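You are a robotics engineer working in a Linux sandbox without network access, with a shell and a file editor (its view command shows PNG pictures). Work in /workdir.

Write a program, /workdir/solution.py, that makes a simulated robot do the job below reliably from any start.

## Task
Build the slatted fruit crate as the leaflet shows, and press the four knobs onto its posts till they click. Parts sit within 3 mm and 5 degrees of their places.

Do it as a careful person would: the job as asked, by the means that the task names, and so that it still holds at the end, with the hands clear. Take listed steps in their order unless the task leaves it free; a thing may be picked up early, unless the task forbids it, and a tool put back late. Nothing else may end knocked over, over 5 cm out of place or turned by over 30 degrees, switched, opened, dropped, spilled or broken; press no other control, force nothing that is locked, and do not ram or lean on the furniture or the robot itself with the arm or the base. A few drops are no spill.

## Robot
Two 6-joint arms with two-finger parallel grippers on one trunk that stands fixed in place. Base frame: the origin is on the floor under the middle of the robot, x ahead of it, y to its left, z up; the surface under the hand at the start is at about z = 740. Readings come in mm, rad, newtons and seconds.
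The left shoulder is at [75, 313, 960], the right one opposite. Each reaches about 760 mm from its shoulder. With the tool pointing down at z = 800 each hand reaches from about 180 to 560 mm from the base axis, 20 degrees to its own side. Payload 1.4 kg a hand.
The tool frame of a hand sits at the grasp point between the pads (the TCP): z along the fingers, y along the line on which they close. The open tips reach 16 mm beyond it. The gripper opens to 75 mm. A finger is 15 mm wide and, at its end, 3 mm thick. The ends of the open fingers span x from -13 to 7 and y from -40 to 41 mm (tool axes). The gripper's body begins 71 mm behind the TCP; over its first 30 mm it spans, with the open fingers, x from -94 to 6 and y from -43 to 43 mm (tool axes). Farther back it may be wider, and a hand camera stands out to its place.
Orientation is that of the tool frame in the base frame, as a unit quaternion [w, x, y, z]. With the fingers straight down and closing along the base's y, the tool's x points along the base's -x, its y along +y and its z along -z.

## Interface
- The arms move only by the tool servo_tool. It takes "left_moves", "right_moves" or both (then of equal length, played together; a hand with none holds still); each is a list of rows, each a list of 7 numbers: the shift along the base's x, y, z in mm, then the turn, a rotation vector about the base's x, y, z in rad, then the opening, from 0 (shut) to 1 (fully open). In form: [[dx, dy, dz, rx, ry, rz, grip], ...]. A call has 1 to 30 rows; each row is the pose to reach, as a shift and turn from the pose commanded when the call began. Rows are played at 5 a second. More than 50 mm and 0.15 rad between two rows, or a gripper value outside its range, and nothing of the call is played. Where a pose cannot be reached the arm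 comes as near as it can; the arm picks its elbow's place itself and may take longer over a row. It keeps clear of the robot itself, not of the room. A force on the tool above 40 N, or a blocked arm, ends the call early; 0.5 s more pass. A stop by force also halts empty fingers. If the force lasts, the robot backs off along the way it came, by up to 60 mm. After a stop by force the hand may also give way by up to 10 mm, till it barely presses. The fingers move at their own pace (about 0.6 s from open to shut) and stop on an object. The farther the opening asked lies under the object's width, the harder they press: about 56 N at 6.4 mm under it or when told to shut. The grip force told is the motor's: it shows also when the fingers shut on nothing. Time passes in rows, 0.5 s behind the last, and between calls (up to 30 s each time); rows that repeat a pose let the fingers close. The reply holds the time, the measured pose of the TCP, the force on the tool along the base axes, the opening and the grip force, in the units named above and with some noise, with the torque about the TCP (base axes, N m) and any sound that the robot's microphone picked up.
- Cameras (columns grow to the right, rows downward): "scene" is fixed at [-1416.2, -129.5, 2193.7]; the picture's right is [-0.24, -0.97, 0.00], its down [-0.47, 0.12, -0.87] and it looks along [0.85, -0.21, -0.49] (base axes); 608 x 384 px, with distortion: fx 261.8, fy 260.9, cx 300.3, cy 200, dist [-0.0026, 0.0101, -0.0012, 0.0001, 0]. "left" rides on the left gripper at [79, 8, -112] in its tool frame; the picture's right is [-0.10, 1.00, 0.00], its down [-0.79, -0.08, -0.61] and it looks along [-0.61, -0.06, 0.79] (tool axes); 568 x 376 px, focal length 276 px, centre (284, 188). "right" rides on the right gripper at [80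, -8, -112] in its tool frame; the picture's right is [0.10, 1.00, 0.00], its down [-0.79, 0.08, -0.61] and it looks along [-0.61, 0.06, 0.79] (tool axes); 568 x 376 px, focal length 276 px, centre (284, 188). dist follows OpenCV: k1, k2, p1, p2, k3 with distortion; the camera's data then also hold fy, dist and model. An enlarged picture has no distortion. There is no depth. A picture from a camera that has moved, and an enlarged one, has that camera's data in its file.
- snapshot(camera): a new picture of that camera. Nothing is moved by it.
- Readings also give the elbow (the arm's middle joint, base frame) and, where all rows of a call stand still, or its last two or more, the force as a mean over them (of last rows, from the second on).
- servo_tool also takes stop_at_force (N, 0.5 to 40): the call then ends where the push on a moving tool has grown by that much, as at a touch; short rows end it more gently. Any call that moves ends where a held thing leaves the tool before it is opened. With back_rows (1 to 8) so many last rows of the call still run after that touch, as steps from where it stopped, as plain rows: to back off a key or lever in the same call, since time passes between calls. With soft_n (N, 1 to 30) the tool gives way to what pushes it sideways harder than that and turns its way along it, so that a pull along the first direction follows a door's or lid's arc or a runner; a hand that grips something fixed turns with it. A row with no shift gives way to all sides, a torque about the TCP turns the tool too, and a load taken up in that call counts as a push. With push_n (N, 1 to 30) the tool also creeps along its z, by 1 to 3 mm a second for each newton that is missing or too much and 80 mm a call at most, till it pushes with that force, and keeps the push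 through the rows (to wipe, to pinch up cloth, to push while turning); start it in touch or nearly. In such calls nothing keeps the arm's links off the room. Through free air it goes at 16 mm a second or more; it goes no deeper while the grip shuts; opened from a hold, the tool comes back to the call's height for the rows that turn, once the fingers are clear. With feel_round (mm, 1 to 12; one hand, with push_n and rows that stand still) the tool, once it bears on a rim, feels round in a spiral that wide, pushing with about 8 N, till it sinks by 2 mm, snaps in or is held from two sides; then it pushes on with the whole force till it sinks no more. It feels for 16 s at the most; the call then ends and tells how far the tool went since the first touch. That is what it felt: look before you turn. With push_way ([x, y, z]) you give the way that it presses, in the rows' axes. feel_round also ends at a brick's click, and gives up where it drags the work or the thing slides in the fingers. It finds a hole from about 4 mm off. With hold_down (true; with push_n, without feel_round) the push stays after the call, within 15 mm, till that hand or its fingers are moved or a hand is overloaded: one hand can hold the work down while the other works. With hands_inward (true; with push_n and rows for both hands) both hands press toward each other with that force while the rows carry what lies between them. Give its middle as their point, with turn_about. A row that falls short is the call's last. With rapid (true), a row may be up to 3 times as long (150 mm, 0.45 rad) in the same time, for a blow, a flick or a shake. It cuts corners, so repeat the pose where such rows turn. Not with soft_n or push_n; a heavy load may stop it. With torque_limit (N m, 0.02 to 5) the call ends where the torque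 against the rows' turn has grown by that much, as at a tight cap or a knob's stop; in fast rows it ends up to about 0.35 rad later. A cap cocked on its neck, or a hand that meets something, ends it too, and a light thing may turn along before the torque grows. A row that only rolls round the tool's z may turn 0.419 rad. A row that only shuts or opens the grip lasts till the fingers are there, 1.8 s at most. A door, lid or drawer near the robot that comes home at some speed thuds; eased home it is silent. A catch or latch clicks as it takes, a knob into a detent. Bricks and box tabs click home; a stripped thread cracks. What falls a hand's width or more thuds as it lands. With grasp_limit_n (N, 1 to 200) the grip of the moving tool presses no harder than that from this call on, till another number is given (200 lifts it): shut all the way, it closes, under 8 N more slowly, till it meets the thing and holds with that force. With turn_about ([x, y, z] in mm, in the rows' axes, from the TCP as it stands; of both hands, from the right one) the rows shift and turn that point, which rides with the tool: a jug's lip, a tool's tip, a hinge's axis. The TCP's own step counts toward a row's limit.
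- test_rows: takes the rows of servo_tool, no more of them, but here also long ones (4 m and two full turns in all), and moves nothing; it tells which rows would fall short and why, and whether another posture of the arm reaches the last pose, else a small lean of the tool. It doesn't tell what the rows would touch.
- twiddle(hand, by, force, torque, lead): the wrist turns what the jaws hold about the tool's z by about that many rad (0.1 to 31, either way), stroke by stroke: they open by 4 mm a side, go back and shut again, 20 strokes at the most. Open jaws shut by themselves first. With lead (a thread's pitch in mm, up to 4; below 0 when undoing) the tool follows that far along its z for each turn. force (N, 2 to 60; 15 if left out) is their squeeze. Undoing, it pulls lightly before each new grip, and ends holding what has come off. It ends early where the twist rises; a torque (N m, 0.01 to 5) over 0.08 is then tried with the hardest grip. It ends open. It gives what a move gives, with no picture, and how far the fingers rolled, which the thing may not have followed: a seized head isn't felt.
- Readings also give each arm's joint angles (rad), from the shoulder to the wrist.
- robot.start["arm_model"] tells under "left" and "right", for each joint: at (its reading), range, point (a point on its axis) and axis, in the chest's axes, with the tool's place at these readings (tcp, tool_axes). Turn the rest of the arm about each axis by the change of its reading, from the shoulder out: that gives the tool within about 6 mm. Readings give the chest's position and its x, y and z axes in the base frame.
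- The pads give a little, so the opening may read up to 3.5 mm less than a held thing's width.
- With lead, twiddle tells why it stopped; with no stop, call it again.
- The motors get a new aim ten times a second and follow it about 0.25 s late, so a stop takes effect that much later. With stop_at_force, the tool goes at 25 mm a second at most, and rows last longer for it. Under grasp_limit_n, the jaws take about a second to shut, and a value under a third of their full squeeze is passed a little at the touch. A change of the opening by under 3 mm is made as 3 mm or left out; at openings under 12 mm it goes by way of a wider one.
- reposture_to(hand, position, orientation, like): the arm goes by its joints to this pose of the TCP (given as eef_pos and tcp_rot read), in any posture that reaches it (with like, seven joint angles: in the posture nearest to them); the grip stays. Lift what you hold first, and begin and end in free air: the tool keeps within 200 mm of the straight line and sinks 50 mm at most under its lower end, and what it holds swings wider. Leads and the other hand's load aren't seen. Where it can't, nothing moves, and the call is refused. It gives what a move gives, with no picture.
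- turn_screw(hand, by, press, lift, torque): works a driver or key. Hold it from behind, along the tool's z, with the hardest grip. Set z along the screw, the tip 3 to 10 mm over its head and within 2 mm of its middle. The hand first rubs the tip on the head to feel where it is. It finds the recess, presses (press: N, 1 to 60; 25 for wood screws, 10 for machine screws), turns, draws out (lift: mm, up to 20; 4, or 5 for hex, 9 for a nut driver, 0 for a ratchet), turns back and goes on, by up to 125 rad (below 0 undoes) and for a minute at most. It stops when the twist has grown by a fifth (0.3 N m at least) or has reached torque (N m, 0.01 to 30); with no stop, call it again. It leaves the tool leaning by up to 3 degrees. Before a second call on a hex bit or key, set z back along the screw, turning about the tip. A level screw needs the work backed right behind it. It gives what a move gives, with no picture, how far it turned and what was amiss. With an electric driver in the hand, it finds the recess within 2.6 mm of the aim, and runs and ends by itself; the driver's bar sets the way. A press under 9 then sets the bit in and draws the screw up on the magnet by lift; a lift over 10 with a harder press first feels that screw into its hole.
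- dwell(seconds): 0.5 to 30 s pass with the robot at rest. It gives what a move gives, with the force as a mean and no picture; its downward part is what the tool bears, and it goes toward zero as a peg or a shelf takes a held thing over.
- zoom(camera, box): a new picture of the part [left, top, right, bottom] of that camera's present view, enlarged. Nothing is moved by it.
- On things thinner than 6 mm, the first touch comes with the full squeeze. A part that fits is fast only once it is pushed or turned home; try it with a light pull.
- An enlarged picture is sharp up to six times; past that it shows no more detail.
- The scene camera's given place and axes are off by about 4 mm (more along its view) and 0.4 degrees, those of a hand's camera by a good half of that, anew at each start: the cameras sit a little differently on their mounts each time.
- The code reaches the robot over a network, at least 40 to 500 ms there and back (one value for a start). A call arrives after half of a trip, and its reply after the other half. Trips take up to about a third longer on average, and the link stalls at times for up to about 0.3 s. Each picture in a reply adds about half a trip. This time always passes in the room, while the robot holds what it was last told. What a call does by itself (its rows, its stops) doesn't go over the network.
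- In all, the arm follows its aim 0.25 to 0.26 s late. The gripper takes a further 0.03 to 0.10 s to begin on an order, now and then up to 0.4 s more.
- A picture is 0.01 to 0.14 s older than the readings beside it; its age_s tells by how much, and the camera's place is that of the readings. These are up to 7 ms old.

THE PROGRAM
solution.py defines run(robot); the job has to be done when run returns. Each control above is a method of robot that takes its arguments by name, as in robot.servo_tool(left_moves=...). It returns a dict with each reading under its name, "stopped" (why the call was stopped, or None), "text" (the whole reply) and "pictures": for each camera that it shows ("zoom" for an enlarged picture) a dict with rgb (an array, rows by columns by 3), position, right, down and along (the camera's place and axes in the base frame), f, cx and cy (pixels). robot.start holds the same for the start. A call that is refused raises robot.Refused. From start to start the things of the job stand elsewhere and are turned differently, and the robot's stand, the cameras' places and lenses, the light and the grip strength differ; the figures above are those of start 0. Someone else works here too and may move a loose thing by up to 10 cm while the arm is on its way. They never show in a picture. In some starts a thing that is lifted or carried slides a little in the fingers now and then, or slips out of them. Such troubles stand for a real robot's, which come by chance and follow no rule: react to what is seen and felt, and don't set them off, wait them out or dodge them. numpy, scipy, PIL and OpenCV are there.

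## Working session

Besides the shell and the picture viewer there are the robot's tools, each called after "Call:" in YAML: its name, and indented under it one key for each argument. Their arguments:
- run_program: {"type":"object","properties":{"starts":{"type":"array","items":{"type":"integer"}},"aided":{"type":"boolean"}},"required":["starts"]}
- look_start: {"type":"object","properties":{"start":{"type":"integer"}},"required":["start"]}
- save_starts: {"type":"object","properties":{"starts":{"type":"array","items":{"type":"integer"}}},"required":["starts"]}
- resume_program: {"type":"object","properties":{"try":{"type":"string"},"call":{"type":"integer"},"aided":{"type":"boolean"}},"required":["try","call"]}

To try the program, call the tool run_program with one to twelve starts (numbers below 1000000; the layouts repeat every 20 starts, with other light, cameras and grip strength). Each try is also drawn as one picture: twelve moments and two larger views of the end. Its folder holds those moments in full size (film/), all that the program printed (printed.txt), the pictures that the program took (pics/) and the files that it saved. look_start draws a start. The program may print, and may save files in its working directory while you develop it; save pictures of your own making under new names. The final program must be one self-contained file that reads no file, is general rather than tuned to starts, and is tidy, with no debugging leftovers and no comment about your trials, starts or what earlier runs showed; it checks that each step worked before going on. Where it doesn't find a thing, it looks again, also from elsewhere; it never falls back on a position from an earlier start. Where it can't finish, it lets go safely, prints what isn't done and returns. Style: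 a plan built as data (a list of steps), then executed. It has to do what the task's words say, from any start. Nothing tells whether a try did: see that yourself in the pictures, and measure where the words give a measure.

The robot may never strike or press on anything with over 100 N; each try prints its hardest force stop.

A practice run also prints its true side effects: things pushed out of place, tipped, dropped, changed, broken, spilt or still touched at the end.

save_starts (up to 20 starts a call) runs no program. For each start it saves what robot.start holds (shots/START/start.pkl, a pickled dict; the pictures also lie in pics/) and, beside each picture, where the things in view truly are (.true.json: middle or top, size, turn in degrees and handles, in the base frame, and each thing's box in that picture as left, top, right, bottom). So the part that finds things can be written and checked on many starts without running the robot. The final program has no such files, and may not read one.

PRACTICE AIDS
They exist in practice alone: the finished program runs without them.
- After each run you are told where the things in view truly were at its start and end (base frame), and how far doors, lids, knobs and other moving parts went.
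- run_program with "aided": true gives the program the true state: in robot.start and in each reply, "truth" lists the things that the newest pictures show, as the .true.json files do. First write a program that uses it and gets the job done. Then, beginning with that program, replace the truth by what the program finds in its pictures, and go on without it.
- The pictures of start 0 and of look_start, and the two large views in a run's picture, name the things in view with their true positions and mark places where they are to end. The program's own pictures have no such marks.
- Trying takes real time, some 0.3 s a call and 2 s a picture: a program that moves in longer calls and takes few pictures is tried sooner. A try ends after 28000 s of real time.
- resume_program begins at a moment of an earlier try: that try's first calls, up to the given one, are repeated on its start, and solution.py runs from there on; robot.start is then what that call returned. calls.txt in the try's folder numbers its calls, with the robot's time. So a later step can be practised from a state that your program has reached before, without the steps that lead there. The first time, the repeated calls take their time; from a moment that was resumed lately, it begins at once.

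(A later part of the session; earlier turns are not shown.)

```bash
cd /workdir && wc -l src/*.py && ls dev runs | head -100
```

```text
  240 src/a_geometry.py
   93 src/b_picture.py
  119 src/c_arm.py
  374 src/d_world.py
  184 src/e_search.py
  188 src/f_rig.py
  274 src/g_planner.py
  396 src/h_builder.py
   10 src/z_run.py
 1878 total
dev:
base0.py
build.py
calib.py
cams1.pkl
cams4.pkl
cams6.pkl
classes.py
colours.py
det1.py
dry.py
edges.json
edges.py
fit1.py
k2.py
k3.py
kin.py
layouts.png
layouts.py
lib.py
motion1.py
note.py
ov0.py
ov1.py
probe1.py
recorder.py
refit.py
render.py
replay.py
resume.py
show.py
snap.py
sub.py
surveys.py
t.png
table_extent.py
tile.py
tips.py
x_drop.py
x_keepout.py
x_knob.py

runs:
002_start1
003_start0
004_start0
004_start1
004_start1002
004_start2
004_start20
004_start3
004_start4
004_start41
004_start5
004_start6
004_start7
004_start77773
005_start0
006_start0
007_start1
007_start4
007_start6
008_start2
009_start7
010_start1
011_start1
012_start1
013_start100
013_start103
013_start110
013_start117
014_start103
015_start200
015_start202
015_start203
015_start204
015_start205
015_start206
015_start208
015_start209
015_start211
015_start212
015_start213
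015_start214
016_start202
016_start208
016_start212
```

```bash
cd /workdir && cat src/a_geometry.py src/b_picture.py
```

```text
"""Builds the slatted fruit crate and presses the four knobs onto its posts.

The arms' readings are too coarse to thread a slat onto two posts, so every
step is guided by the hand cameras: a 3D model of all parts is fitted to the
edges in each picture, and one Kalman filter keeps the parts' poses together
with the arms' errors. The job is a list of steps (PLAN) that Builder executes.
Lengths are in mm and angles in rad; poses are 4 x 4 matrices.
"""
import functools
import itertools
from collections import namedtuple

import cv2
import numpy as np

HANDS = ("left", "right")
TABLE_Z = 740.0
SLAT_WIDTH, SLAT_HEIGHT = 24.0, 18.0
HOLE_RADIUS, HOLE_INSET = 6.0, 15.0
SLAT_LENGTH = {"short": 190.0, "long": 260.0}
POST_X, POST_Y = 115.0, 80.0
POST_RADIUS, POST_TOP = 5.0, 139.0
RUNNER_HEIGHT = 15.0
KNOB_RADIUS, KNOB_HEIGHT, KNOB_DEPTH = 12.0, 24.0, 14.5
BACKGROUND, WOOD, BROWN, RED, GREEN, BLACK = range(6)
UP = np.array([0.0, 0.0, 1.0])


# ---------------------------------------------------------------- geometry

def rot(vector):
    return cv2.Rodrigues(np.asarray(vector, float))[0]


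def rotvec(matrix):
    return cv2.Rodrigues(np.ascontiguousarray(matrix[:3, :3]))[0].ravel()


def frame(position=(0, 0, 0), rotation=np.eye(3)):
    pose = np.eye(4)
    pose[:3, :3], pose[:3, 3] = rotation, position
    return pose


def flat(x, y, z, yaw):
    """A level pose, or many of them."""
    x, y, z, yaw = np.broadcast_arrays(x, y, z, yaw)
    cos, sin, zero = np.cos(yaw), np.sin(yaw), np.zeros(yaw.shape)
    rows = [cos, -sin, zero, x, sin, cos, zero, y, zero, zero, zero + 1, z, zero, zero, zero, zero + 1]
    return np.stack(rows, axis=-1).reshape(*yaw.shape, 4, 4)


def grid(*axes):
    return np.stack(np.meshgrid(*axes, indexing="ij"), axis=-1).reshape(-1, len(axes)).astype(float)


def inv(pose):
    return frame(-pose[:3, :3].T @ pose[:3, 3], pose[:3, :3].T)


def apply(pose, points):
    """Points taken through a pose, or through each of many poses."""
    shift = pose[:3, 3] if pose.ndim == 2 else pose[..., None, :3, 3]
    return np.asarray(points, float) @ np.swapaxes(pose[..., :3, :3], -1, -2) + shift


def yaw_of(pose):
    return np.arctan2(pose[..., 1, 0], pose[..., 0, 0])


def wrap(angle, period=2 * np.pi):
    return (angle + period / 2) % period - period / 2


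def norm(vectors):
    return np.linalg.norm(vectors, axis=-1)


def unit(vectors):
    return vectors / (norm(vectors)[..., None] + 1e-12)


def difference(goal, pose):
    """The shift and the turn, in base axes, that take pose to goal."""
    return np.r_[goal[:3, 3] - pose[:3, 3], rotvec(goal[:3, :3] @ pose[:3, :3].T)]


def displaced(pose, step):
    return frame(pose[:3, 3] + step[:3], rot(step[3:]) @ pose[:3, :3])


def raised(pose, height):
    return frame(UP * height) @ pose


def line(start, goal, step, turn=0.11):
    """Poses along the straight way to goal, at most step and turn apart."""
    way = difference(goal, start)
    count = int(max(norm(way[:3]) / step, norm(way[3:]) / turn)) + 1
    return [displaced(start, way * k / count) for k in range(1, count + 1)]


def twists(axes, centre):
    """Twists (6 x 6) of shifts along three axes and of turns about them at centre."""
    return np.block([[axes, np.cross(centre, axes.T).T], [np.zeros((3, 3)), axes]])


def tool_down(heading, tilt=0.0):
    """Fingers down, camera looking toward heading, tips swung that way by tilt."""
    return rot(UP * heading) @ rot((0, -tilt, 0)) @ np.diag([-1.0, 1.0, -1.0])


class Solid:
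    """A convex solid through stacked polygons, with sample points on its edges."""

    def __init__(self, rings, colour, spacing=3.0):
        rings = np.asarray(rings, float)
        self.colour = colour
        self.corners = rings.reshape(-1, 3)
        self.centre = self.corners.mean(0)
        self.radius = norm(self.corners - self.centre).max()
        bands, n = len(rings) - 1, rings.shape[1]
        ahead = np.roll(rings, -1, axis=1)
        sides = unit(np.cross(ahead[:-1] - rings[:-1], rings[1:] - rings[:-1]))
        self.normals = np.vstack([sides.reshape(-1, 3), -UP, UP])
        self.offsets = (self.normals @ self.corners.T).max(1)
        edges = []
        for k, i in itertools.product(range(bands + 1), range(n)):
            below = (k - 1) * n + i if k else bands * n
            above = k * n + i if k < bands else bands * n + 1
            edges.append((rings[k, i], ahead[k, i], below, above))
            if k < bands:
                edges.append((rings[k, i], rings[k + 1, i], k * n + (i - 1) % n, k * n + i))
        points, steps, faces = [], [], []
        for a, b, *pair in edges:
            count = max(1, round(norm(b - a) / spacing))
            points += [a + (b - a) * (j + 0.5) / count for j in range(count)]
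            steps += [(b - a) / count] * count
            faces += [pair] * count
        self.points, self.steps, self.faces = np.array(points), np.array(steps), np.array(faces)
        self.sharp = (self.normals[self.faces[:, 0]] * self.normals[self.faces[:, 1]]).sum(1) < 0.3

    def hit(self, origin, rays):
        """How far each unit ray goes before it enters the solid (inf if it misses), and by which face."""
        distance, face = np.full(len(rays), np.inf), np.zeros(len(rays), int)
        to_centre = self.centre - origin
        near = np.flatnonzero(to_centre @ to_centre - (rays @ to_centre) ** 2 < self.radius ** 2)
        slope = rays[near] @ self.normals.T
        t = (self.offsets - self.normals @ origin) / np.where(np.abs(slope) < 1e-9, 1e-9, slope)
        entries = np.where(slope < 0, t, -np.inf)
        enter, leave = entries.max(1), np.where(slope < 0, np.inf, t).min(1)
        distance[near] = np.where((enter < leave) & (enter > 0), enter, np.inf)
        face[near] = entries.argmax(1)
        return distance, face

    def clearance(self, points):
        """A lower bound of the points' distances from the solid; negative inside."""
        return (points @ self.normals.T - self.offsets).max(-1)


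def rectangle(x0, x1, y0, y1, z):
    return [(x0, y0, z), (x1, y0, z), (x1, y1, z), (x0, y1, z)]


def circle(x, y, z, radius, n=20):
    angles = np.arange(n) * 2 * np.pi / n
    return np.c_[x + radius * np.cos(angles), y + radius * np.sin(angles), np.full(n, z)]


def box(x, y, length, width, z0, z1, colour):
    outline = (x - length / 2, x + length / 2, y - width / 2, y + width / 2)
    return Solid([rectangle(*outline, z0), rectangle(*outline, z1)], colour)


def turned(x, y, profile, colour):
    return Solid([circle(x, y, z, radius) for z, radius in profile], colour)


POSTS = [(i * POST_X, j * POST_Y) for i, j in ((1, 1), (1, -1), (-1, -1), (-1, 1))]


def crate_solids():
    """The crate floor; its origin lies on the table and its x runs along the runners."""
    runners = [box(0, j * POST_Y, 260, 24, 0, RUNNER_HEIGHT, WOOD) for j in (-1, 1)]
    boards = [box(i * 50.0, 0, 39.6, 183.6, RUNNER_HEIGHT, RUNNER_HEIGHT + 6, WOOD) for i in (-1.5, -0.5, 0.5, 1.5)]
    gaps = [box(0, 0, 150, 182, RUNNER_HEIGHT, RUNNER_HEIGHT + 5.5, BLACK)]
    profile = [(RUNNER_HEIGHT, POST_RADIUS), (POST_TOP - 6, POST_RADIUS), (POST_TOP, 3.0)]
    return runners + boards + gaps + [turned(x, y, profile, BROWN) for x, y in POSTS]


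def knob_solids():
    half = KNOB_HEIGHT / 2
    return [turned(0, 0, [(-half, KNOB_RADIUS), (half - 3, KNOB_RADIUS), (half, KNOB_RADIUS - 3)], BROWN)]


@functools.lru_cache(None)
def gripper_solids(opening):
    """Rail and fingers in the tool frame."""
    solids = [box(-43.5, 0, 101, 88, -101, -64, BLACK)]
    sections = [(-66, -94, 29.0), (-48, -62, 23.0), (-18, -26, 9.0), (16, -5, 3.0)]
    for side, pair in itertools.product((-1, 1), zip(sections, sections[1:])):
        rings = [rectangle(back, 7, *sorted((side * opening / 2, side * (opening / 2 + thick))), z)
                 for z, back, thick in pair]
        solids.append(Solid(rings, BLACK, spacing=8.0))
    return solids


WRIST = turned(-44, 0, [(-250, 45.0), (-101, 34.0)], BLACK)
CAMERA = [box(79, 0, 44, 50, -136, -94, BLACK), box(20, 0, 100, 30, -134, -114, BLACK)]


class Part:
    """A part. Its pose (None while unknown) is relative to its parent: the table (None), an arm or the crate.

    It has a seat once it is known to sit in its place on the crate.
    """

    def __init__(self, kind, colour):
        self.kind, self.colour = kind, colour
        self.parent = self.pose = self.last_pose = self.slot = None
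        self.seat = None
        self.rims = np.zeros((0, 2, 3))
        if kind == "crate":
            self.solids, self.size = crate_solids(), np.array([260.0, 184.0, POST_TOP])
        elif kind == "knob":
            self.solids, self.size = knob_solids(), np.full(3, KNOB_HEIGHT)
        else:
            self.size = np.array([SLAT_LENGTH[kind], SLAT_WIDTH, SLAT_HEIGHT])
            self.solids = [box(0, 0, *self.size[:2], -SLAT_HEIGHT / 2, SLAT_HEIGHT / 2, colour)]
            self.holes = np.array([(i * (self.size[0] / 2 - HOLE_INSET), 0, 0) for i in (-1, 1)])
            rims = [circle(x, 0, z * SLAT_HEIGHT / 2, HOLE_RADIUS, 16)[::z]
                    for x in self.holes[:, 0] for z in (-1, 1)]
            self.rims = np.vstack([np.stack([r, (np.roll(r, -1, 0) - np.roll(r, 1, 0)) / 2], 1) for r in rims])
        points = np.vstack([p for solid in self.solids for p in (solid.corners, solid.points)])
        self.cloud = points[np.unique(points // 4, axis=0, return_index=True)[1]]

    def __repr__(self):
        name = {WOOD: "plain ", RED: "red ", GREEN: "green "}.get(self.colour)
        return f"{self.kind} {name}slat" if self.kind in SLAT_LENGTH else self.kind


# ---------------------------------------------------------------- pictures

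# log(R/G), log(B/G) and log brightness of each colour's lit face, relative to the table
SHADES = np.array([(0, 0, -0.2), (0.25, -0.44, 0.15), (0.42, -0.40, -0.4),
                   (1.15, -0.18, -0.45), (-0.75, -0.53, -0.7), (0, 0, -1.2)])


def lookup(image, pixels):
    """Bilinear samples of an image at pixels (rows x columns x 2)."""
    return cv2.remap(image, (pixels - 0.5).astype(np.float32), None, cv2.INTER_LINEAR,
                     borderMode=cv2.BORDER_REPLICATE)


class Picture:
    """A hand camera's picture, with its colours measured against the grey of the table."""

    def __init__(self, data, grey=None):
        self.f, self.centre = data["f"], np.array([data["cx"], data["cy"]])
        self.read_pose = frame(data["position"], rot(rotvec(np.array([data[k] for k in ("right", "down", "along")]).T)))
        rgb = data["rgb"]
        if data.get("dist") is not None:
            lens = np.array([[self.f, 0, data["cx"]], [0, data.get("fy", self.f), data["cy"]], [0, 0, 1]])
            ideal = np.array([[self.f, 0, data["cx"]], [0, self.f, data["cy"]], [0, 0, 1]])
            rgb = cv2.undistort(rgb, lens, np.array(data["dist"], float), None, ideal)
        self.size = np.array(rgb.shape[1::-1])
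        self.rgb = cv2.GaussianBlur(rgb.astype(np.float32), (0, 0), 0.6)
        logs = np.log(self.rgb + 8)
        shades = np.dstack([logs[..., 0] - logs[..., 1], logs[..., 2] - logs[..., 1], logs.mean(2)])
        if grey is None:
            table = (norm(shades[..., :2]) < 0.22) & (shades[..., 2] > 4.3) & (shades[..., 2] < 5.15)
            grey = np.median(shades[table], axis=0) if table.sum() > 500 else np.array([0, 0, 4.8])
        self.grey = grey
        self.shades = (shades - grey).astype(np.float32)
        red, blue, _ = cv2.split(cv2.GaussianBlur(self.shades, (0, 0), 0.7))
        is_red = np.clip((red - 0.55) / 0.25, 0, 1)
        is_green = np.clip((-red - blue - 0.35) / 0.4, 0, 1) * (red < -0.1) * (blue < -0.05)
        is_wood = np.clip((-blue - 0.16) / 0.14, 0, 1) * (red > 0.03) * (1 - is_red)
        none = np.zeros_like(red)
        self.maps = np.stack([none, is_wood, is_wood, is_red, is_green, none])

    def project(self, points):
        """Pixels of points given in the camera's frame."""
        return self.f * points[..., :2] / np.maximum(points[..., 2:], 1.0) + self.centre

    def rays(self, pixels):
        slopes = (np.asarray(pixels, float) - self.centre) / self.f
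        return unit(np.concatenate([slopes, np.ones_like(slopes[..., :1])], axis=-1))

    def contains(self, pixels, margin=0):
        return ((pixels >= margin) & (pixels < self.size - margin)).all(-1)

    def cover(self, solids, pose, margin):
        """Mask of solids whose frame has the given pose in the camera's frame, grown by margin pixels."""
        mask = np.zeros(self.size[::-1], np.uint8)
        for solid in solids:
            points = apply(pose, np.vstack([solid.corners, solid.points]))
            points = points[points[:, 2] > 15]
            if len(points) > 2:
                outline = cv2.convexHull(np.clip(self.project(points), -9000, 9000).astype(np.int32))
                cv2.fillConvexPoly(mask, outline, 1)
        size = 2 * int(margin) + 1
        return cv2.dilate(mask, cv2.getStructuringElement(cv2.MORPH_ELLIPSE, (size, size))).astype(bool)

    def profiles(self, edges, pixels, span):
        """Along each model edge point's normal, in half pixels: the colours, and how like that edge the picture is."""
        line = pixels[:, None] + np.arange(-span - 2, span + 2.1, 0.5)[:, None] * edges.normal[:, None]
        along = (edges.normal[:, ::-1] * (1, -1))[:, None]
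        shades, rgb = (sum(lookup(image, line + k * along) for k in (-1, 0, 1)) / 3
                       for image in (self.shades, self.rgb))
        inner, outer = shades[:, :-8], shades[:, 8:]
        expected = edges.outside - edges.inside
        weighted = expected * edges.trust
        contrast = ((outer - inner) * weighted[:, None]).sum(2) / (expected * weighted).sum(1)[:, None]
        slack = 0.12 + 0.3 * norm(edges.inside[:, :2])
        misfit = norm(inner[..., :2] - edges.inside[:, None, :2]) / slack[:, None]
        return rgb, np.tanh(1.3 * contrast) * np.exp(-0.5 * misfit ** 2)

    def find_edges(self, edges, pixels, reach):
        """For each model edge point, the offset along its normal to the real edge, and how well that matches."""
        span = int(np.ceil(reach.max())) + 2
        rgb, quality = self.profiles(edges, pixels, span)
        offsets = np.arange(-span, span + 0.1, 0.5)
        nearness = np.exp(-0.8 * (offsets / reach[:, None]) ** 2) * (np.abs(offsets) <= reach[:, None])
        best, rows = (quality * nearness).argmax(1), np.arange(len(pixels))

        direction = unit(rgb[rows, best + 8] - rgb[rows, best])
        slope = ((rgb[:, 2:] - rgb[:, :-2]) * direction[:, None]).sum(2)
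        window = best[:, None] + np.arange(7)
        peak = np.clip(window[rows, slope[rows[:, None], window].argmax(1)], 1, slope.shape[1] - 2)
        before, top, after = (slope[rows, peak + k] for k in (-1, 0, 1))
        fine = np.clip((after - before) / np.maximum(2 * (2 * top - before - after), 1e-3), -1, 1)
        return -span - 2 + 0.5 * (peak + 1 + fine), np.clip(quality[rows, best], 0, 1) * (top > 1.5)
```

```bash
cd /workdir && cat src/c_arm.py
```

```text
# ---------------------------------------------------------------- arms

JOINTS = [0, 1, 3, 4, 5, 6]
# An arm's unknown errors: where it stands, its joints' zeros, their sag and
# their present play, and how its camera sits on the gripper.
STAND, ZERO, SAG, PLAY, MOUNT = slice(0, 3), slice(3, 9), slice(9, 15), slice(15, 21), slice(21, 27)
ARM_SIGMA = np.r_[1.0, 1.0, 3.0, [0.012] * 3, [0.035] * 3, [0.004] * 6, [0.004] * 3, [0.012] * 3,
                  [2.5] * 3, [0.004] * 3]
# The robot keeps its hands off the bar that carries its arms: these points of a hand stay so far from it.
HAND_POINTS, BAR_GAP = [(-38, 0, 0), (-20, 0, -85), (38, 0, -115)], 88.0
REACH_MARGIN = 0.1


def cross_matrices(axes):
    return np.cross(np.eye(3), axes[:, None, :])


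class Arm:
    """One arm: its kinematics, its last readings and the estimate of its errors."""

    def __init__(self, hand, start):
        self.hand, self.side = hand, 1 if hand == "left" else -1
        model = start["arm_model"][hand]
        chest = frame(start["chest position"], np.array(start["chest axes"]).T)
        self.home, self.limits = np.array(model["at"])[JOINTS], np.array(model["range"])[JOINTS]
        self.points = apply(chest, np.array(model["point"])[JOINTS])
        self.axes = unit(np.array(model["axis"])[JOINTS] @ chest[:3, :3].T)
        self.crosses = cross_matrices(self.axes)
        self.home_pose = frame(start[hand + "_eef_pos"],
                               rot(rotvec(chest[:3, :3] @ np.array(model["tool_axes"]).T)))
        tool, points, _ = self.chain(np.array([0, 0, 1, 1, 1, 0]) * np.pi / 2)
        self.shoulder = points[0]
        self.bar_corner = np.abs(self.shoulder) + (89, 129, -113)
        self.offset, upper, fore, link = np.diff(points[:5], axis=0)
        self.upper, self.fore, self.link = norm(upper), norm(fore), -link[2]
        self.straight_elbow = np.arctan2(fore[2], fore[0])
        self.wrist = apply(inv(tool), (*points[5, :2], points[4, 2]))
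        self.mount = inv(self.home_pose) @ Picture(start["pictures"][hand]).read_pose
        self.errors, self.slot = np.zeros(len(ARM_SIGMA)), None
        self.grip, self.load = 1.0, None
        self.read(start)

    def read(self, reply):
        w, *vector = unit(np.array(reply[self.hand + "_tcp_rot"], float))
        turn = unit(np.array(vector)) * 2 * np.arctan2(norm(vector), w)
        self.read_pose = frame(reply[self.hand + "_eef_pos"], rot(turn))
        self.angles = np.array(reply[self.hand + "_joint angles"])[JOINTS]
        self.opening = round(reply[self.hand + "_opening"])
        self.force = np.array(reply[self.hand + "_wrist_force"])

    def chain(self, angles):
        """The tool's pose and the joints' points and axes at these angles."""
        turn = (angles - self.home)[:, None, None]
        turns = np.eye(3) + np.sin(turn) * self.crosses + (1 - np.cos(turn)) * self.crosses @ self.crosses
        rotation, shift = np.eye(3), np.zeros(3)
        points, axes = np.empty((6, 3)), np.empty((6, 3))
        for i in range(6):
            points[i], axes[i] = rotation @ self.points[i] + shift, rotation @ self.axes[i]
            rotation = rotation @ turns[i]
            shift = points[i] - rotation @ self.points[i]
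        return frame(shift, rotation) @ self.home_pose, points, axes

    def solve(self, poses):
        """Joint angles for tool poses, and their margin (rad) from the limits, a straight elbow and the robot's body."""
        x, y, z, position = np.moveaxis(poses[..., :3, :], -1, 0)
        wrist = position + poses[..., :3, :3] @ self.wrist - self.shoulder
        outward = unit(wrist * (1, 1, 0))
        pitch = np.arctan2((z * outward).sum(-1), z[..., 2]) % (2 * np.pi)
        out = norm(wrist[..., :2]) - self.offset[0] - self.link * np.sin(pitch)
        up = wrist[..., 2] - self.offset[2] - self.link * np.cos(pitch)
        cosine = (out ** 2 + up ** 2 - self.upper ** 2 - self.fore ** 2) / (2 * self.upper * self.fore)
        bend = np.arccos(np.clip(cosine, -1, 1))
        lean = np.arctan2(out, up) - np.arctan2(self.fore * np.sin(bend), self.upper + self.fore * np.cos(bend))
        elbow = bend + self.straight_elbow
        back = outward * np.cos(pitch)[..., None] - UP * np.sin(pitch)[..., None]
        angles = np.stack([-self.side * np.arctan2(wrist[..., 1], wrist[..., 0]), lean, elbow, pitch - lean - elbow,
                           np.pi / 2 + self.side * np.arcsin(np.clip(np.cross(outward, z)[..., 2], -1, 1)),
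                           self.side * np.arctan2((back * y).sum(-1), (back * x).sum(-1))], axis=-1)
        room = np.minimum(angles - self.limits[:, 0], self.limits[:, 1] - angles).min(-1)
        gap = norm(np.maximum(np.abs(apply(poses, HAND_POINTS)) - self.bar_corner, 0)).min(-1) - BAR_GAP
        return angles, np.min([room, bend / 3 - np.maximum(cosine - 1, 0), REACH_MARGIN + gap / 150], axis=0)

    def moments(self, angles):
        """Each joint's load by gravity, in arbitrary units near 1."""
        pose, points, axes = self.chain(angles)
        masses = [(2, points[2], 1.0), (3, points[3], 0.8), (6, apply(pose, (-44, 0, -100)), 1.0)]
        return sum(weight * (np.cross(place - points, -UP) * axes).sum(1) * (np.arange(6) < last)
                   for last, place, weight in masses) / np.array([1, 800, 400, 150, 100, 100])

    def joint_errors(self, angles):
        return self.errors[ZERO] + self.errors[SAG] * self.moments(angles) + self.errors[PLAY]

    def correction(self, angles):
        """Takes a pose that is read at these angles to where it truly is."""
        true = self.chain(angles + self.joint_errors(angles))[0]
        return frame(self.errors[STAND]) @ true @ inv(self.chain(angles)[0])

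    def tool(self):
        return self.correction(self.angles) @ self.read_pose

    def as_read(self, pose):
        """What the readings will say when the tool truly is at pose."""
        angles = self.solve(frame(-self.errors[STAND]) @ pose)[0]
        return inv(self.correction(angles - self.joint_errors(angles))) @ pose

    def camera_in_tool(self):
        return displaced(self.mount, self.errors[MOUNT])

    def camera(self):
        return self.tool() @ self.camera_in_tool()

    def jacobian(self, of_camera):
        """Twists of the tool, or of its camera, per unit of each error."""
        _, points, axes = self.chain(self.angles)
        joints = np.vstack([np.cross(points, axes).T, axes.T])
        mount = twists(self.tool()[:3, :3], self.camera()[:3, 3]) * of_camera
        return np.hstack([np.eye(6, 3), joints, joints * self.moments(self.angles), joints, mount])
```

```bash
cd /workdir && cat src/d_world.py
```

```text
# ---------------------------------------------------------------- the model of the table

FAR = 30.0  # clearances are told up to this
GRAZE = 2.0  # fingertips may come this much nearer to the table than to parts
CONTOUR, CREASE, RIM = range(3)
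Edges = namedtuple("Edges", "owner point normal inside outside trust colour outline weight")
Support = namedtuple("Support", "length share")
UNSEEN = Support(0, 0)


def resting(shift, turn):
    """Uncertainty of a part that lies flat."""
    return np.array([shift, shift, 0.05, 2e-4, 2e-4, turn])


def in_hand(shift, turn):
    """Uncertainty of a part between the pads, which leave it free only in their plane."""
    return np.array([shift, 0.05 * shift, shift, 0.08 * turn, turn, 0.08 * turn])


def perched(part):
    """Uncertainty of a part that may have caught anywhere on its posts."""
    return np.array([2.0, 2.0, 25.0, 0.1, 0.1, 1e-3 if part.kind == "knob" else 0.04])


class World:
    """Kalman filter over the arms' errors and the parts' poses, fed by edges in pictures."""

    def __init__(self, arms, stock):
        self.arms, self.stock = arms, stock
        sigma = []
        for thing in arms + stock:
            own = ARM_SIGMA if thing in arms else np.ones(6)
            thing.slot = len(sigma) + np.arange(len(own))
            sigma.extend(own)
        self.cov = np.diag(np.square(sigma))
        # The model's axes turn with the right arm's first joint, whose error thus passes to the left arm.
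        left, right = (arm.slot[[STAND.start, ZERO.start]] for arm in arms)
        self.cov[left, left], self.cov[right, right] = np.square([(6.0, 0.016), (0.5, 0.001)])

    @property
    def parts(self):
        """The parts whose place is known."""
        return [p for p in self.stock if p.pose is not None and (p.parent not in self.stock or p.parent.pose is not None)]

    def put(self, part, parent, pose, sigma):
        part.parent, part.pose = parent, pose
        self.cov[part.slot], self.cov[:, part.slot] = 0, 0
        self.loosen(part, sigma)

    def put_as_seen(self, part, pose, arm, sigma):
        """Puts a part on the table where a camera has seen it, so that it shares that camera's error."""
        self.put(part, None, pose, sigma)
        twist, eye = self.jacobian(arm, of_camera=True), arm.camera()[:3, 3]
        ends = []
        for point in apply(pose, [(-50, 0, 0), (50, 0, 0)]):
            motion = twist[:3] + np.cross(twist[3:].T, point).T
            ends.append(motion - np.outer((point - eye) / (point - eye)[2], motion[2]))
        mix = np.eye(len(self.cov))
        mix[part.slot[:2]] += (ends[0] + ends[1])[:2] / 2
        mix[part.slot[5]] += np.cross(UP, pose[:3, 0]) @ (ends[1] - ends[0]) / 100
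        self.cov = mix @ self.cov @ mix.T

    def forget(self, part):
        part.last_pose, part.parent, part.pose = self.pose(part), None, None

    def on(self, parent):
        return [part for part in self.parts if part.parent is parent]

    def loosen(self, part, sigma):
        self.cov[part.slot, part.slot] += np.square(sigma)

    def arm_moved(self, arm, travel):
        """A joint that has turned sits anew in its play."""
        kept = np.exp(-np.abs(travel) / 0.05 - norm(travel) / 0.5)
        index = arm.slot[PLAY]
        arm.errors[PLAY] *= kept
        self.cov[index] *= kept[:, None]
        self.cov[:, index] *= kept
        self.cov[index, index] += ARM_SIGMA[PLAY] ** 2 * (1.01 - kept ** 2)

    def parent_pose(self, part):
        if part.parent is None:
            return np.eye(4)
        return part.parent.tool() if part.parent in self.arms else self.pose(part.parent)

    def pose(self, part):
        return self.parent_pose(part) @ part.pose

    def jacobian(self, thing, of_camera=False):
        """Twists of a part, a tool or a camera per unit of each unknown."""
        result = np.zeros((6, len(self.cov)))
        if thing in self.arms:
            result[:, thing.slot] = thing.jacobian(of_camera)
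        elif thing is not None:
            result = self.jacobian(thing.parent)
            result[:, thing.slot] = twists(self.parent_pose(thing)[:3, :3], self.pose(thing)[:3, 3])
        return result

    def shift(self, step):
        for arm in self.arms:
            arm.errors = arm.errors + step[arm.slot]
        for part in self.parts:
            part.pose = displaced(part.pose, step[part.slot])

    def save(self):
        return self.cov.copy(), [arm.errors.copy() for arm in self.arms], [(p, p.pose) for p in self.stock]

    def restore(self, saved):
        cov, errors, poses = saved
        self.cov = cov.copy()
        for arm, values in zip(self.arms, errors):
            arm.errors = values.copy()
        for part, pose in poses:
            part.pose = pose

    def clearances(self, tools, opening, load=None, ignore=(), planned=()):
        """For each tool pose, how far the hand and its load stay from the known and the planned parts.

        The load and the planned parts are pairs of a part and its pose.
        """
        bodies = [(solid, np.eye(4)) for solid in gripper_solids(opening) + CAMERA + [WRIST]]
        if load:
            bodies += [(solid, load[1]) for solid in load[0].solids]
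        corners = np.vstack([apply(pose, solid.corners) for solid, pose in bodies])
        others = [(p, self.pose(p)) for p in self.parts if p not in ignore and p.parent not in self.arms]
        others += planned
        cloud = np.vstack([apply(pose, p.cloud) for p, pose in others] + [np.zeros((0, 3))])
        obstacles = [(solid, inv(pose), apply(pose, solid.centre)) for p, pose in others for solid in p.solids]
        result = []
        for tool in tools:
            tips = apply(tool, corners)
            nearest = min(FAR, tips[:, 2].min() - TABLE_Z + GRAZE)
            around = cloud[((cloud > tips.min(0) - FAR) & (cloud < tips.max(0) + FAR)).all(1)]
            for solid, pose in bodies if len(around) else ():
                nearest = min(nearest, solid.clearance(apply(inv(tool @ pose), around)).min())
            low = tips[tips[:, 2] < TABLE_Z + POST_TOP + FAR]
            for solid, into, centre in obstacles if len(low) else ():
                if norm(centre - tool[:3, 3]) < solid.radius + 220:
                    nearest = min(nearest, solid.clearance(apply(into, low)).min())
            result.append(nearest)
        return np.array(result)

    # -- what a camera should see

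    def cast(self, camera, rays):
        """For rays in the camera's frame: distance, part number, colour and shade of what they meet."""
        distance, owner = np.full(len(rays), 1e4), np.full(len(rays), -1)
        colour, lit = np.zeros(len(rays), int), np.ones(len(rays))
        for number, part in enumerate(self.parts):
            pose = self.pose(part)
            view = inv(pose) @ camera
            local = rays @ view[:3, :3].T
            for solid in part.solids:
                reach, face = solid.hit(view[:3, 3], local)
                nearer = reach < distance
                distance[nearer], owner[nearer], colour[nearer] = reach[nearer], number, solid.colour
                lit[nearer] = solid.normals[face[nearer]] @ pose[2, :3]
        for part in self.on(self.stock[0]):
            at = apply(inv(self.pose(part)) @ camera, rays * distance[:, None])
            beneath = (np.abs(at[:, :2]) < part.size[:2] / 2 + 3).all(1) & (at[:, 2] < -part.size[2] / 2 - 2)
            lit[beneath & (owner >= 0)] = 0
        return distance, owner, colour, SHADES[colour] - 0.4 * (1 - lit)[:, None] * UP

    def blind(self, arm, picture):
        """Masks of what the grippers hide: of all parts, and of the part in the hand."""
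        scale = picture.f / 276
        tool, own = inv(arm.camera_in_tool()), gripper_solids(arm.opening)
        hidden = picture.cover(own, tool, 8 * scale)
        other = self.arms[1 - self.arms.index(arm)]
        hidden |= picture.cover(gripper_solids(other.opening) + [WRIST], inv(arm.camera()) @ other.tool(), 14 * scale)
        return hidden, picture.cover(own[:1], tool, 2 * scale)

    def explained(self, camera, picture):
        """Mask of the parts whose place is known."""
        mask = np.zeros(picture.size[::-1], bool)
        for part in self.parts:
            mask |= picture.cover(part.solids, inv(camera) @ self.pose(part), 2)
        return mask

    def facing_edges(self, part, eye):
        """A part's edge points as seen from eye: points, steps along the edge, steps inward, colour and kind."""
        groups = []
        for solid in (s for s in part.solids if s.colour != BLACK):
            facing = (solid.normals @ eye > solid.offsets)[solid.faces]
            for kind, show in (CONTOUR, facing[:, 0] != facing[:, 1]), (CREASE, facing.all(1) & solid.sharp):
                points = solid.points[show]
                groups.append((points, solid.steps[show], 0.02 * (solid.centre - points), solid.colour, kind))
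        if len(part.rims) and not isinstance(part.parent, Part):
            show = (eye[2] - part.rims[:, 0, 2]) * np.sign(part.rims[:, 0, 2]) > 0.25 * norm(eye)
            points, steps = part.rims[show, 0], part.rims[show, 1]
            groups.append((points, steps, 0.1 * (points * (1, 1, 0) - part.holes[(points[:, 0] > 0) * 1]), part.colour, RIM))
        points, steps, inward, colours, kinds = zip(*groups)
        counts = [len(group) for group in points]
        return np.vstack(points), np.vstack(steps), np.vstack(inward), np.repeat(colours, counts), np.repeat(kinds, counts)

    def edges(self, arm, picture, blind):
        """The model's edge points that this picture should show, with the shades on their two sides."""
        camera, found = arm.camera(), []
        for number, part in enumerate(self.parts):
            view = inv(camera) @ self.pose(part)
            points, steps, inward, colour, kind = self.facing_edges(part, inv(view)[:3, 3])
            at = apply(view, points)
            pixels = picture.project(at)
            step, inward = (picture.project(apply(view, points + way)) - pixels for way in (steps, inward))
            normal = unit(step[:, ::-1] * (1, -1))
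            normal *= np.where((normal * inward).sum(1) > 0, -1, 1)[:, None]
            stride = np.maximum(1, (3.5 // np.maximum(norm(step), 0.3)).astype(int))
            keep = (at[:, 2] > 30) & picture.contains(pixels, 4) & (np.arange(len(points)) % stride == 0)
            keep[keep] = ~blind[part.parent is arm][tuple(pixels[keep].astype(int).T[::-1])]
            found.append([column[keep] for column in (np.full(len(at), number), points, at, normal, colour, kind,
                                                      norm(step) * stride)])
        owner, point, at, normal, colour, kind, length = (np.concatenate(column) for column in zip(*found))
        pixels, depth, n = picture.project(at), norm(at), len(owner)
        probes = np.vstack([pixels - 1.5 * normal, pixels + 1.5 * normal])
        distance, met, met_colour, shade = self.cast(camera, picture.rays(probes))
        inside, outside, beyond = shade[:n], shade[n:], met_colour[n:]
        keep = (met[:n] == owner) & (met_colour[:n] == colour) & (np.abs(distance[:n] - depth) < 0.05 * depth)
        keep &= distance[n:] > 0.96 * depth
        alike = (beyond == colour) & (kind == CONTOUR)
        outside[alike] -= 0.45 * UP
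        outside[kind == RIM] -= 0.8 * UP
        trust = np.where((beyond == BACKGROUND)[:, None], (1, 1, 0.0), (1, 1, 0.4))
        if arm.load is not None:
            fingers = picture.cover(gripper_solids(arm.opening)[1:], inv(arm.camera_in_tool()), 2)
            by_finger = fingers[tuple(probes[n:].astype(int).T[::-1])]
            outside[by_finger], trust[by_finger], alike[by_finger] = SHADES[BLACK], (1, 1, 0.1), False
            keep &= ~by_finger | (arm.load.kind != "knob")
        keep &= (((outside - inside) ** 2 * trust).sum(1) > 0.02) & (~alike | (distance[n:] > depth + 6))
        outline = np.maximum(beyond, WOOD + (beyond > 0) * 1) != np.maximum(colour, BROWN)
        weight = np.minimum(length / 10, 1.0) * np.where(beyond == colour, 0.7, 1.0)
        return Edges(*(c[keep] for c in (owner, point, normal, inside, outside, trust, colour, outline, weight)))

    def linearise(self, arm, picture, edges):
        """The edge points' pixels and depths, and how the pixels move per unit of each unknown."""
        camera, own = arm.camera(), self.jacobian(arm, of_camera=True)
        at, motion = np.zeros((len(edges.owner), 3)), np.zeros((len(edges.owner), 3, len(self.cov)))
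        for number in np.unique(edges.owner):
            part, rows = self.parts[number], edges.owner == number
            points = apply(self.pose(part), edges.point[rows])
            twist = self.jacobian(part) - own
            at[rows] = apply(inv(camera), points)
            motion[rows] = camera[:3, :3].T @ (twist[:3] - cross_matrices(points) @ twist[3:])
        slopes = at[:, :2, None] / at[:, 2:, None]
        return picture.project(at), at[:, 2], (motion[:, :2] - slopes * motion[:, 2:]) * picture.f / at[:, 2:, None]

    # -- fitting

    def _search(self, motion, score):
        """A random search, from coarse to fine, for the change of the unknowns whose pixel shifts score best."""
        root = np.linalg.cholesky(self.cov)
        variances, mixes = np.linalg.eigh(root.T @ motion.T @ motion @ root / len(motion))
        count = np.clip((variances > 0.5).sum(), 1, 8)
        spreads, changes = np.sqrt(variances[-count:]), root @ mixes[:, -count:]
        modes, random = (motion @ changes).T, np.random.default_rng(0)
        trials = np.vstack([np.zeros(count), 1.3 * random.normal(size=(3000, count))])
        for blur in (4.0, 4.0, 2.5, 2.5, 1.5):
            elite = trials[np.argsort((trials ** 2).sum(1) - score(trials @ modes, blur))[:30]]
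            steps = np.minimum(0.6, 0.45 * blur / spreads) * random.normal(size=(1000, count))
            trials = np.vstack([elite, elite[random.integers(30, size=1000)] + steps])
        return changes @ elite[0]

    def _guesses(self, arm, picture, blind):
        """Starting points for a fit: no change, the best match of all edges, and that of the coloured areas."""
        edges = self.edges(arm, picture, blind)
        guesses = [np.zeros(len(self.cov))]
        if len(edges.owner) < 20:
            return guesses
        pixels, _, motion = self.linearise(arm, picture, edges)
        across = (motion * edges.normal[:, :, None]).sum(1)
        span, seen = 24, (~blind[0]).astype(np.float32)
        likeness = np.maximum(picture.profiles(edges, pixels, span)[1], 0) ** 2 * edges.weight[:, None]
        some = np.arange(len(pixels))[::1 + len(pixels) // 700]
        outline = np.flatnonzero(edges.outline)[::1 + edges.outline.sum() // 400]

        def edge_score(shifts, blur):
            smooth = cv2.GaussianBlur(likeness[some], (31, 1), 2 * blur - 2)
            return smooth[np.arange(len(some)), np.clip(2 * (shifts + span) + 0.5, 0, 4 * span).astype(int)].sum(1)

        def area_score(shifts, blur):
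            maps = np.stack([cv2.GaussianBlur(m * seen, (0, 0), blur) for m in picture.maps])
            maps /= cv2.GaussianBlur(seen, (0, 0), blur) + 0.02
            moved, step = pixels[outline] + shifts.reshape(len(shifts), -1, 2), blur * edges.normal[outline]
            inner, outer = (np.clip(moved + sign * step, 0, picture.size - 1).astype(int).T for sign in (-1, 1))
            colour = edges.colour[outline, None]
            return (maps[colour, inner[1], inner[0]] - maps[colour, outer[1], outer[0]]).sum(0)

        found = [self._search(across[some], edge_score)]
        if len(outline) >= 20:
            found.append(self._search(motion[outline].reshape(-1, len(self.cov)), area_score))
        for guess in found:
            if all(np.percentile(np.abs(across @ (guess - other)), 90) > 1.5 for other in guesses):
                guesses.append(guess)
        return guesses

    def _refine(self, arm, picture, blind, moved):
        """Fits the model's edges to the real ones from a guess. Gives a score and each part's support."""
        prior = np.linalg.inv(self.cov)
        self.shift(moved)
        for limit in (5.0, 4.0, 3.0, 2.0):
            edges = self.edges(arm, picture, blind)
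            if len(edges.owner) < 10:
                self.shift(-moved)
                return -np.inf, {}
            pixels, depth, motion = self.linearise(arm, picture, edges)
            rows = (motion * edges.normal[:, :, None]).sum(1)
            reach = np.clip(1.5 + 2.5 * np.sqrt((rows @ self.cov * rows).sum(1)), 2.0, limit)
            offset, quality = picture.find_edges(edges, pixels, reach)
            noise = np.hypot(0.35, 0.15 * picture.f / depth)
            step = np.zeros(len(prior))
            for width in (1.0, 0.6, 0.4, 0.3):
                inlier = 1 / (1 + ((offset - rows @ step) / np.maximum(1.6 * noise, width * reach)) ** 2) ** 2
                weight = edges.weight * inlier * np.clip(2.5 * quality - 0.5, 0, 1) / noise ** 2
                information = prior + rows.T * weight @ rows
                step = np.linalg.solve(information, rows.T @ (weight * offset) - prior @ moved)
            self.shift(step)
            moved = moved + step
        cov = np.linalg.inv(information)
        self.cov = (cov + cov.T) / 2
        good = (quality > 0.3) & (np.abs(offset - rows @ step) < 2.5 * noise + 0.3)
        length = edges.weight * 10 * depth / picture.f * np.where(edges.outline, 1.0, 0.4)
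        self.traces.append((edges, pixels + (rows @ step)[:, None] * edges.normal, offset - rows @ step, quality, good))  # DEV
        support = {}
        for number in np.unique(edges.owner):
            part, own = self.parts[number], edges.owner == number
            zones = [own]
            if part.kind in SLAT_LENGTH and part.parent is None:
                across = own & (np.abs(edges.point[:, 1]) < SLAT_WIDTH / 2 - 0.5)
                ends = [across & (way * edges.point[:, 0] > 0) for way in (-1, 1)]
                zones += [end for end in ends if length[end].sum() > 30]
            support[part] = Support(length[own].sum(), min(np.average(good[z], weights=length[z]) for z in zones))
        return edges.weight @ (good * quality - 0.3) - 0.15 * moved @ prior @ moved, support

    def fit(self, arm, picture):
        """Fits the model to a picture. Gives each part's visible edge length and the share of it that was found."""
        if not self.parts:
            return {}
        self.traces = []  # DEV
        blind, before, results = self.blind(arm, picture), self.save(), []
        for guess in self._guesses(arm, picture, blind):
            self.restore(before)
            results.append((*self._refine(arm, picture, blind, guess), self.save()))
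        _, support, after = max(results, key=lambda result: result[0])
        self.scores = np.array([r[0] for r in results]); self.trace = self.traces[min(self.scores.argmax(), len(self.traces) - 1)] if self.traces else None  # DEV
        self.restore(after)
        return support

    def fit_fingertips(self, arm, pictures):
        """Finds how the camera sits on the gripper from where the open fingertips are in its pictures."""
        light = np.minimum(np.max([p.shades[..., 2] + 2 * norm(p.shades[..., :2]) for p in pictures], axis=0), 0.1)
        tips = grid([7.0], [-39.4, 39.4], [11.0])

        def expected(errors):
            return pictures[0].project(apply(inv(displaced(arm.mount, errors)), tips))

        found = []
        for corner in expected(np.zeros(6)).astype(int) - (22, 20):
            window = light[corner[1]:corner[1] + 48, corner[0]:corner[0] + 44]
            labels = cv2.connectedComponents((window < np.percentile(window[-12:], 20) / 2).astype(np.uint8))[1]
            finger = np.bincount(labels[-1], labels[-1] > 0).argmax()
            found.append(np.argwhere(labels == finger)[:60].mean(0)[::-1] + 0.5 + corner)
        now = expected(arm.errors[MOUNT])
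        rows = np.zeros((4, len(self.cov)))
        for index, step in zip(arm.slot[MOUNT], 1e-4 * np.eye(6)):
            rows[:, index] = (expected(arm.errors[MOUNT] + step) - now).ravel() / 1e-4
        miss, spread = (found - now).ravel(), rows @ self.cov @ rows.T + 0.8 ** 2 * np.eye(4)
        self.tipdev = np.array(found).ravel().round(1), miss.round(1), round(miss @ np.linalg.solve(spread, miss), 1)  # DEV
        if miss @ np.linalg.solve(spread, miss) > 25:
            return False
        gain = self.cov @ rows.T @ np.linalg.inv(spread)
        self.shift(gain @ miss)
        self.cov -= gain @ spread @ gain.T
        return True
```

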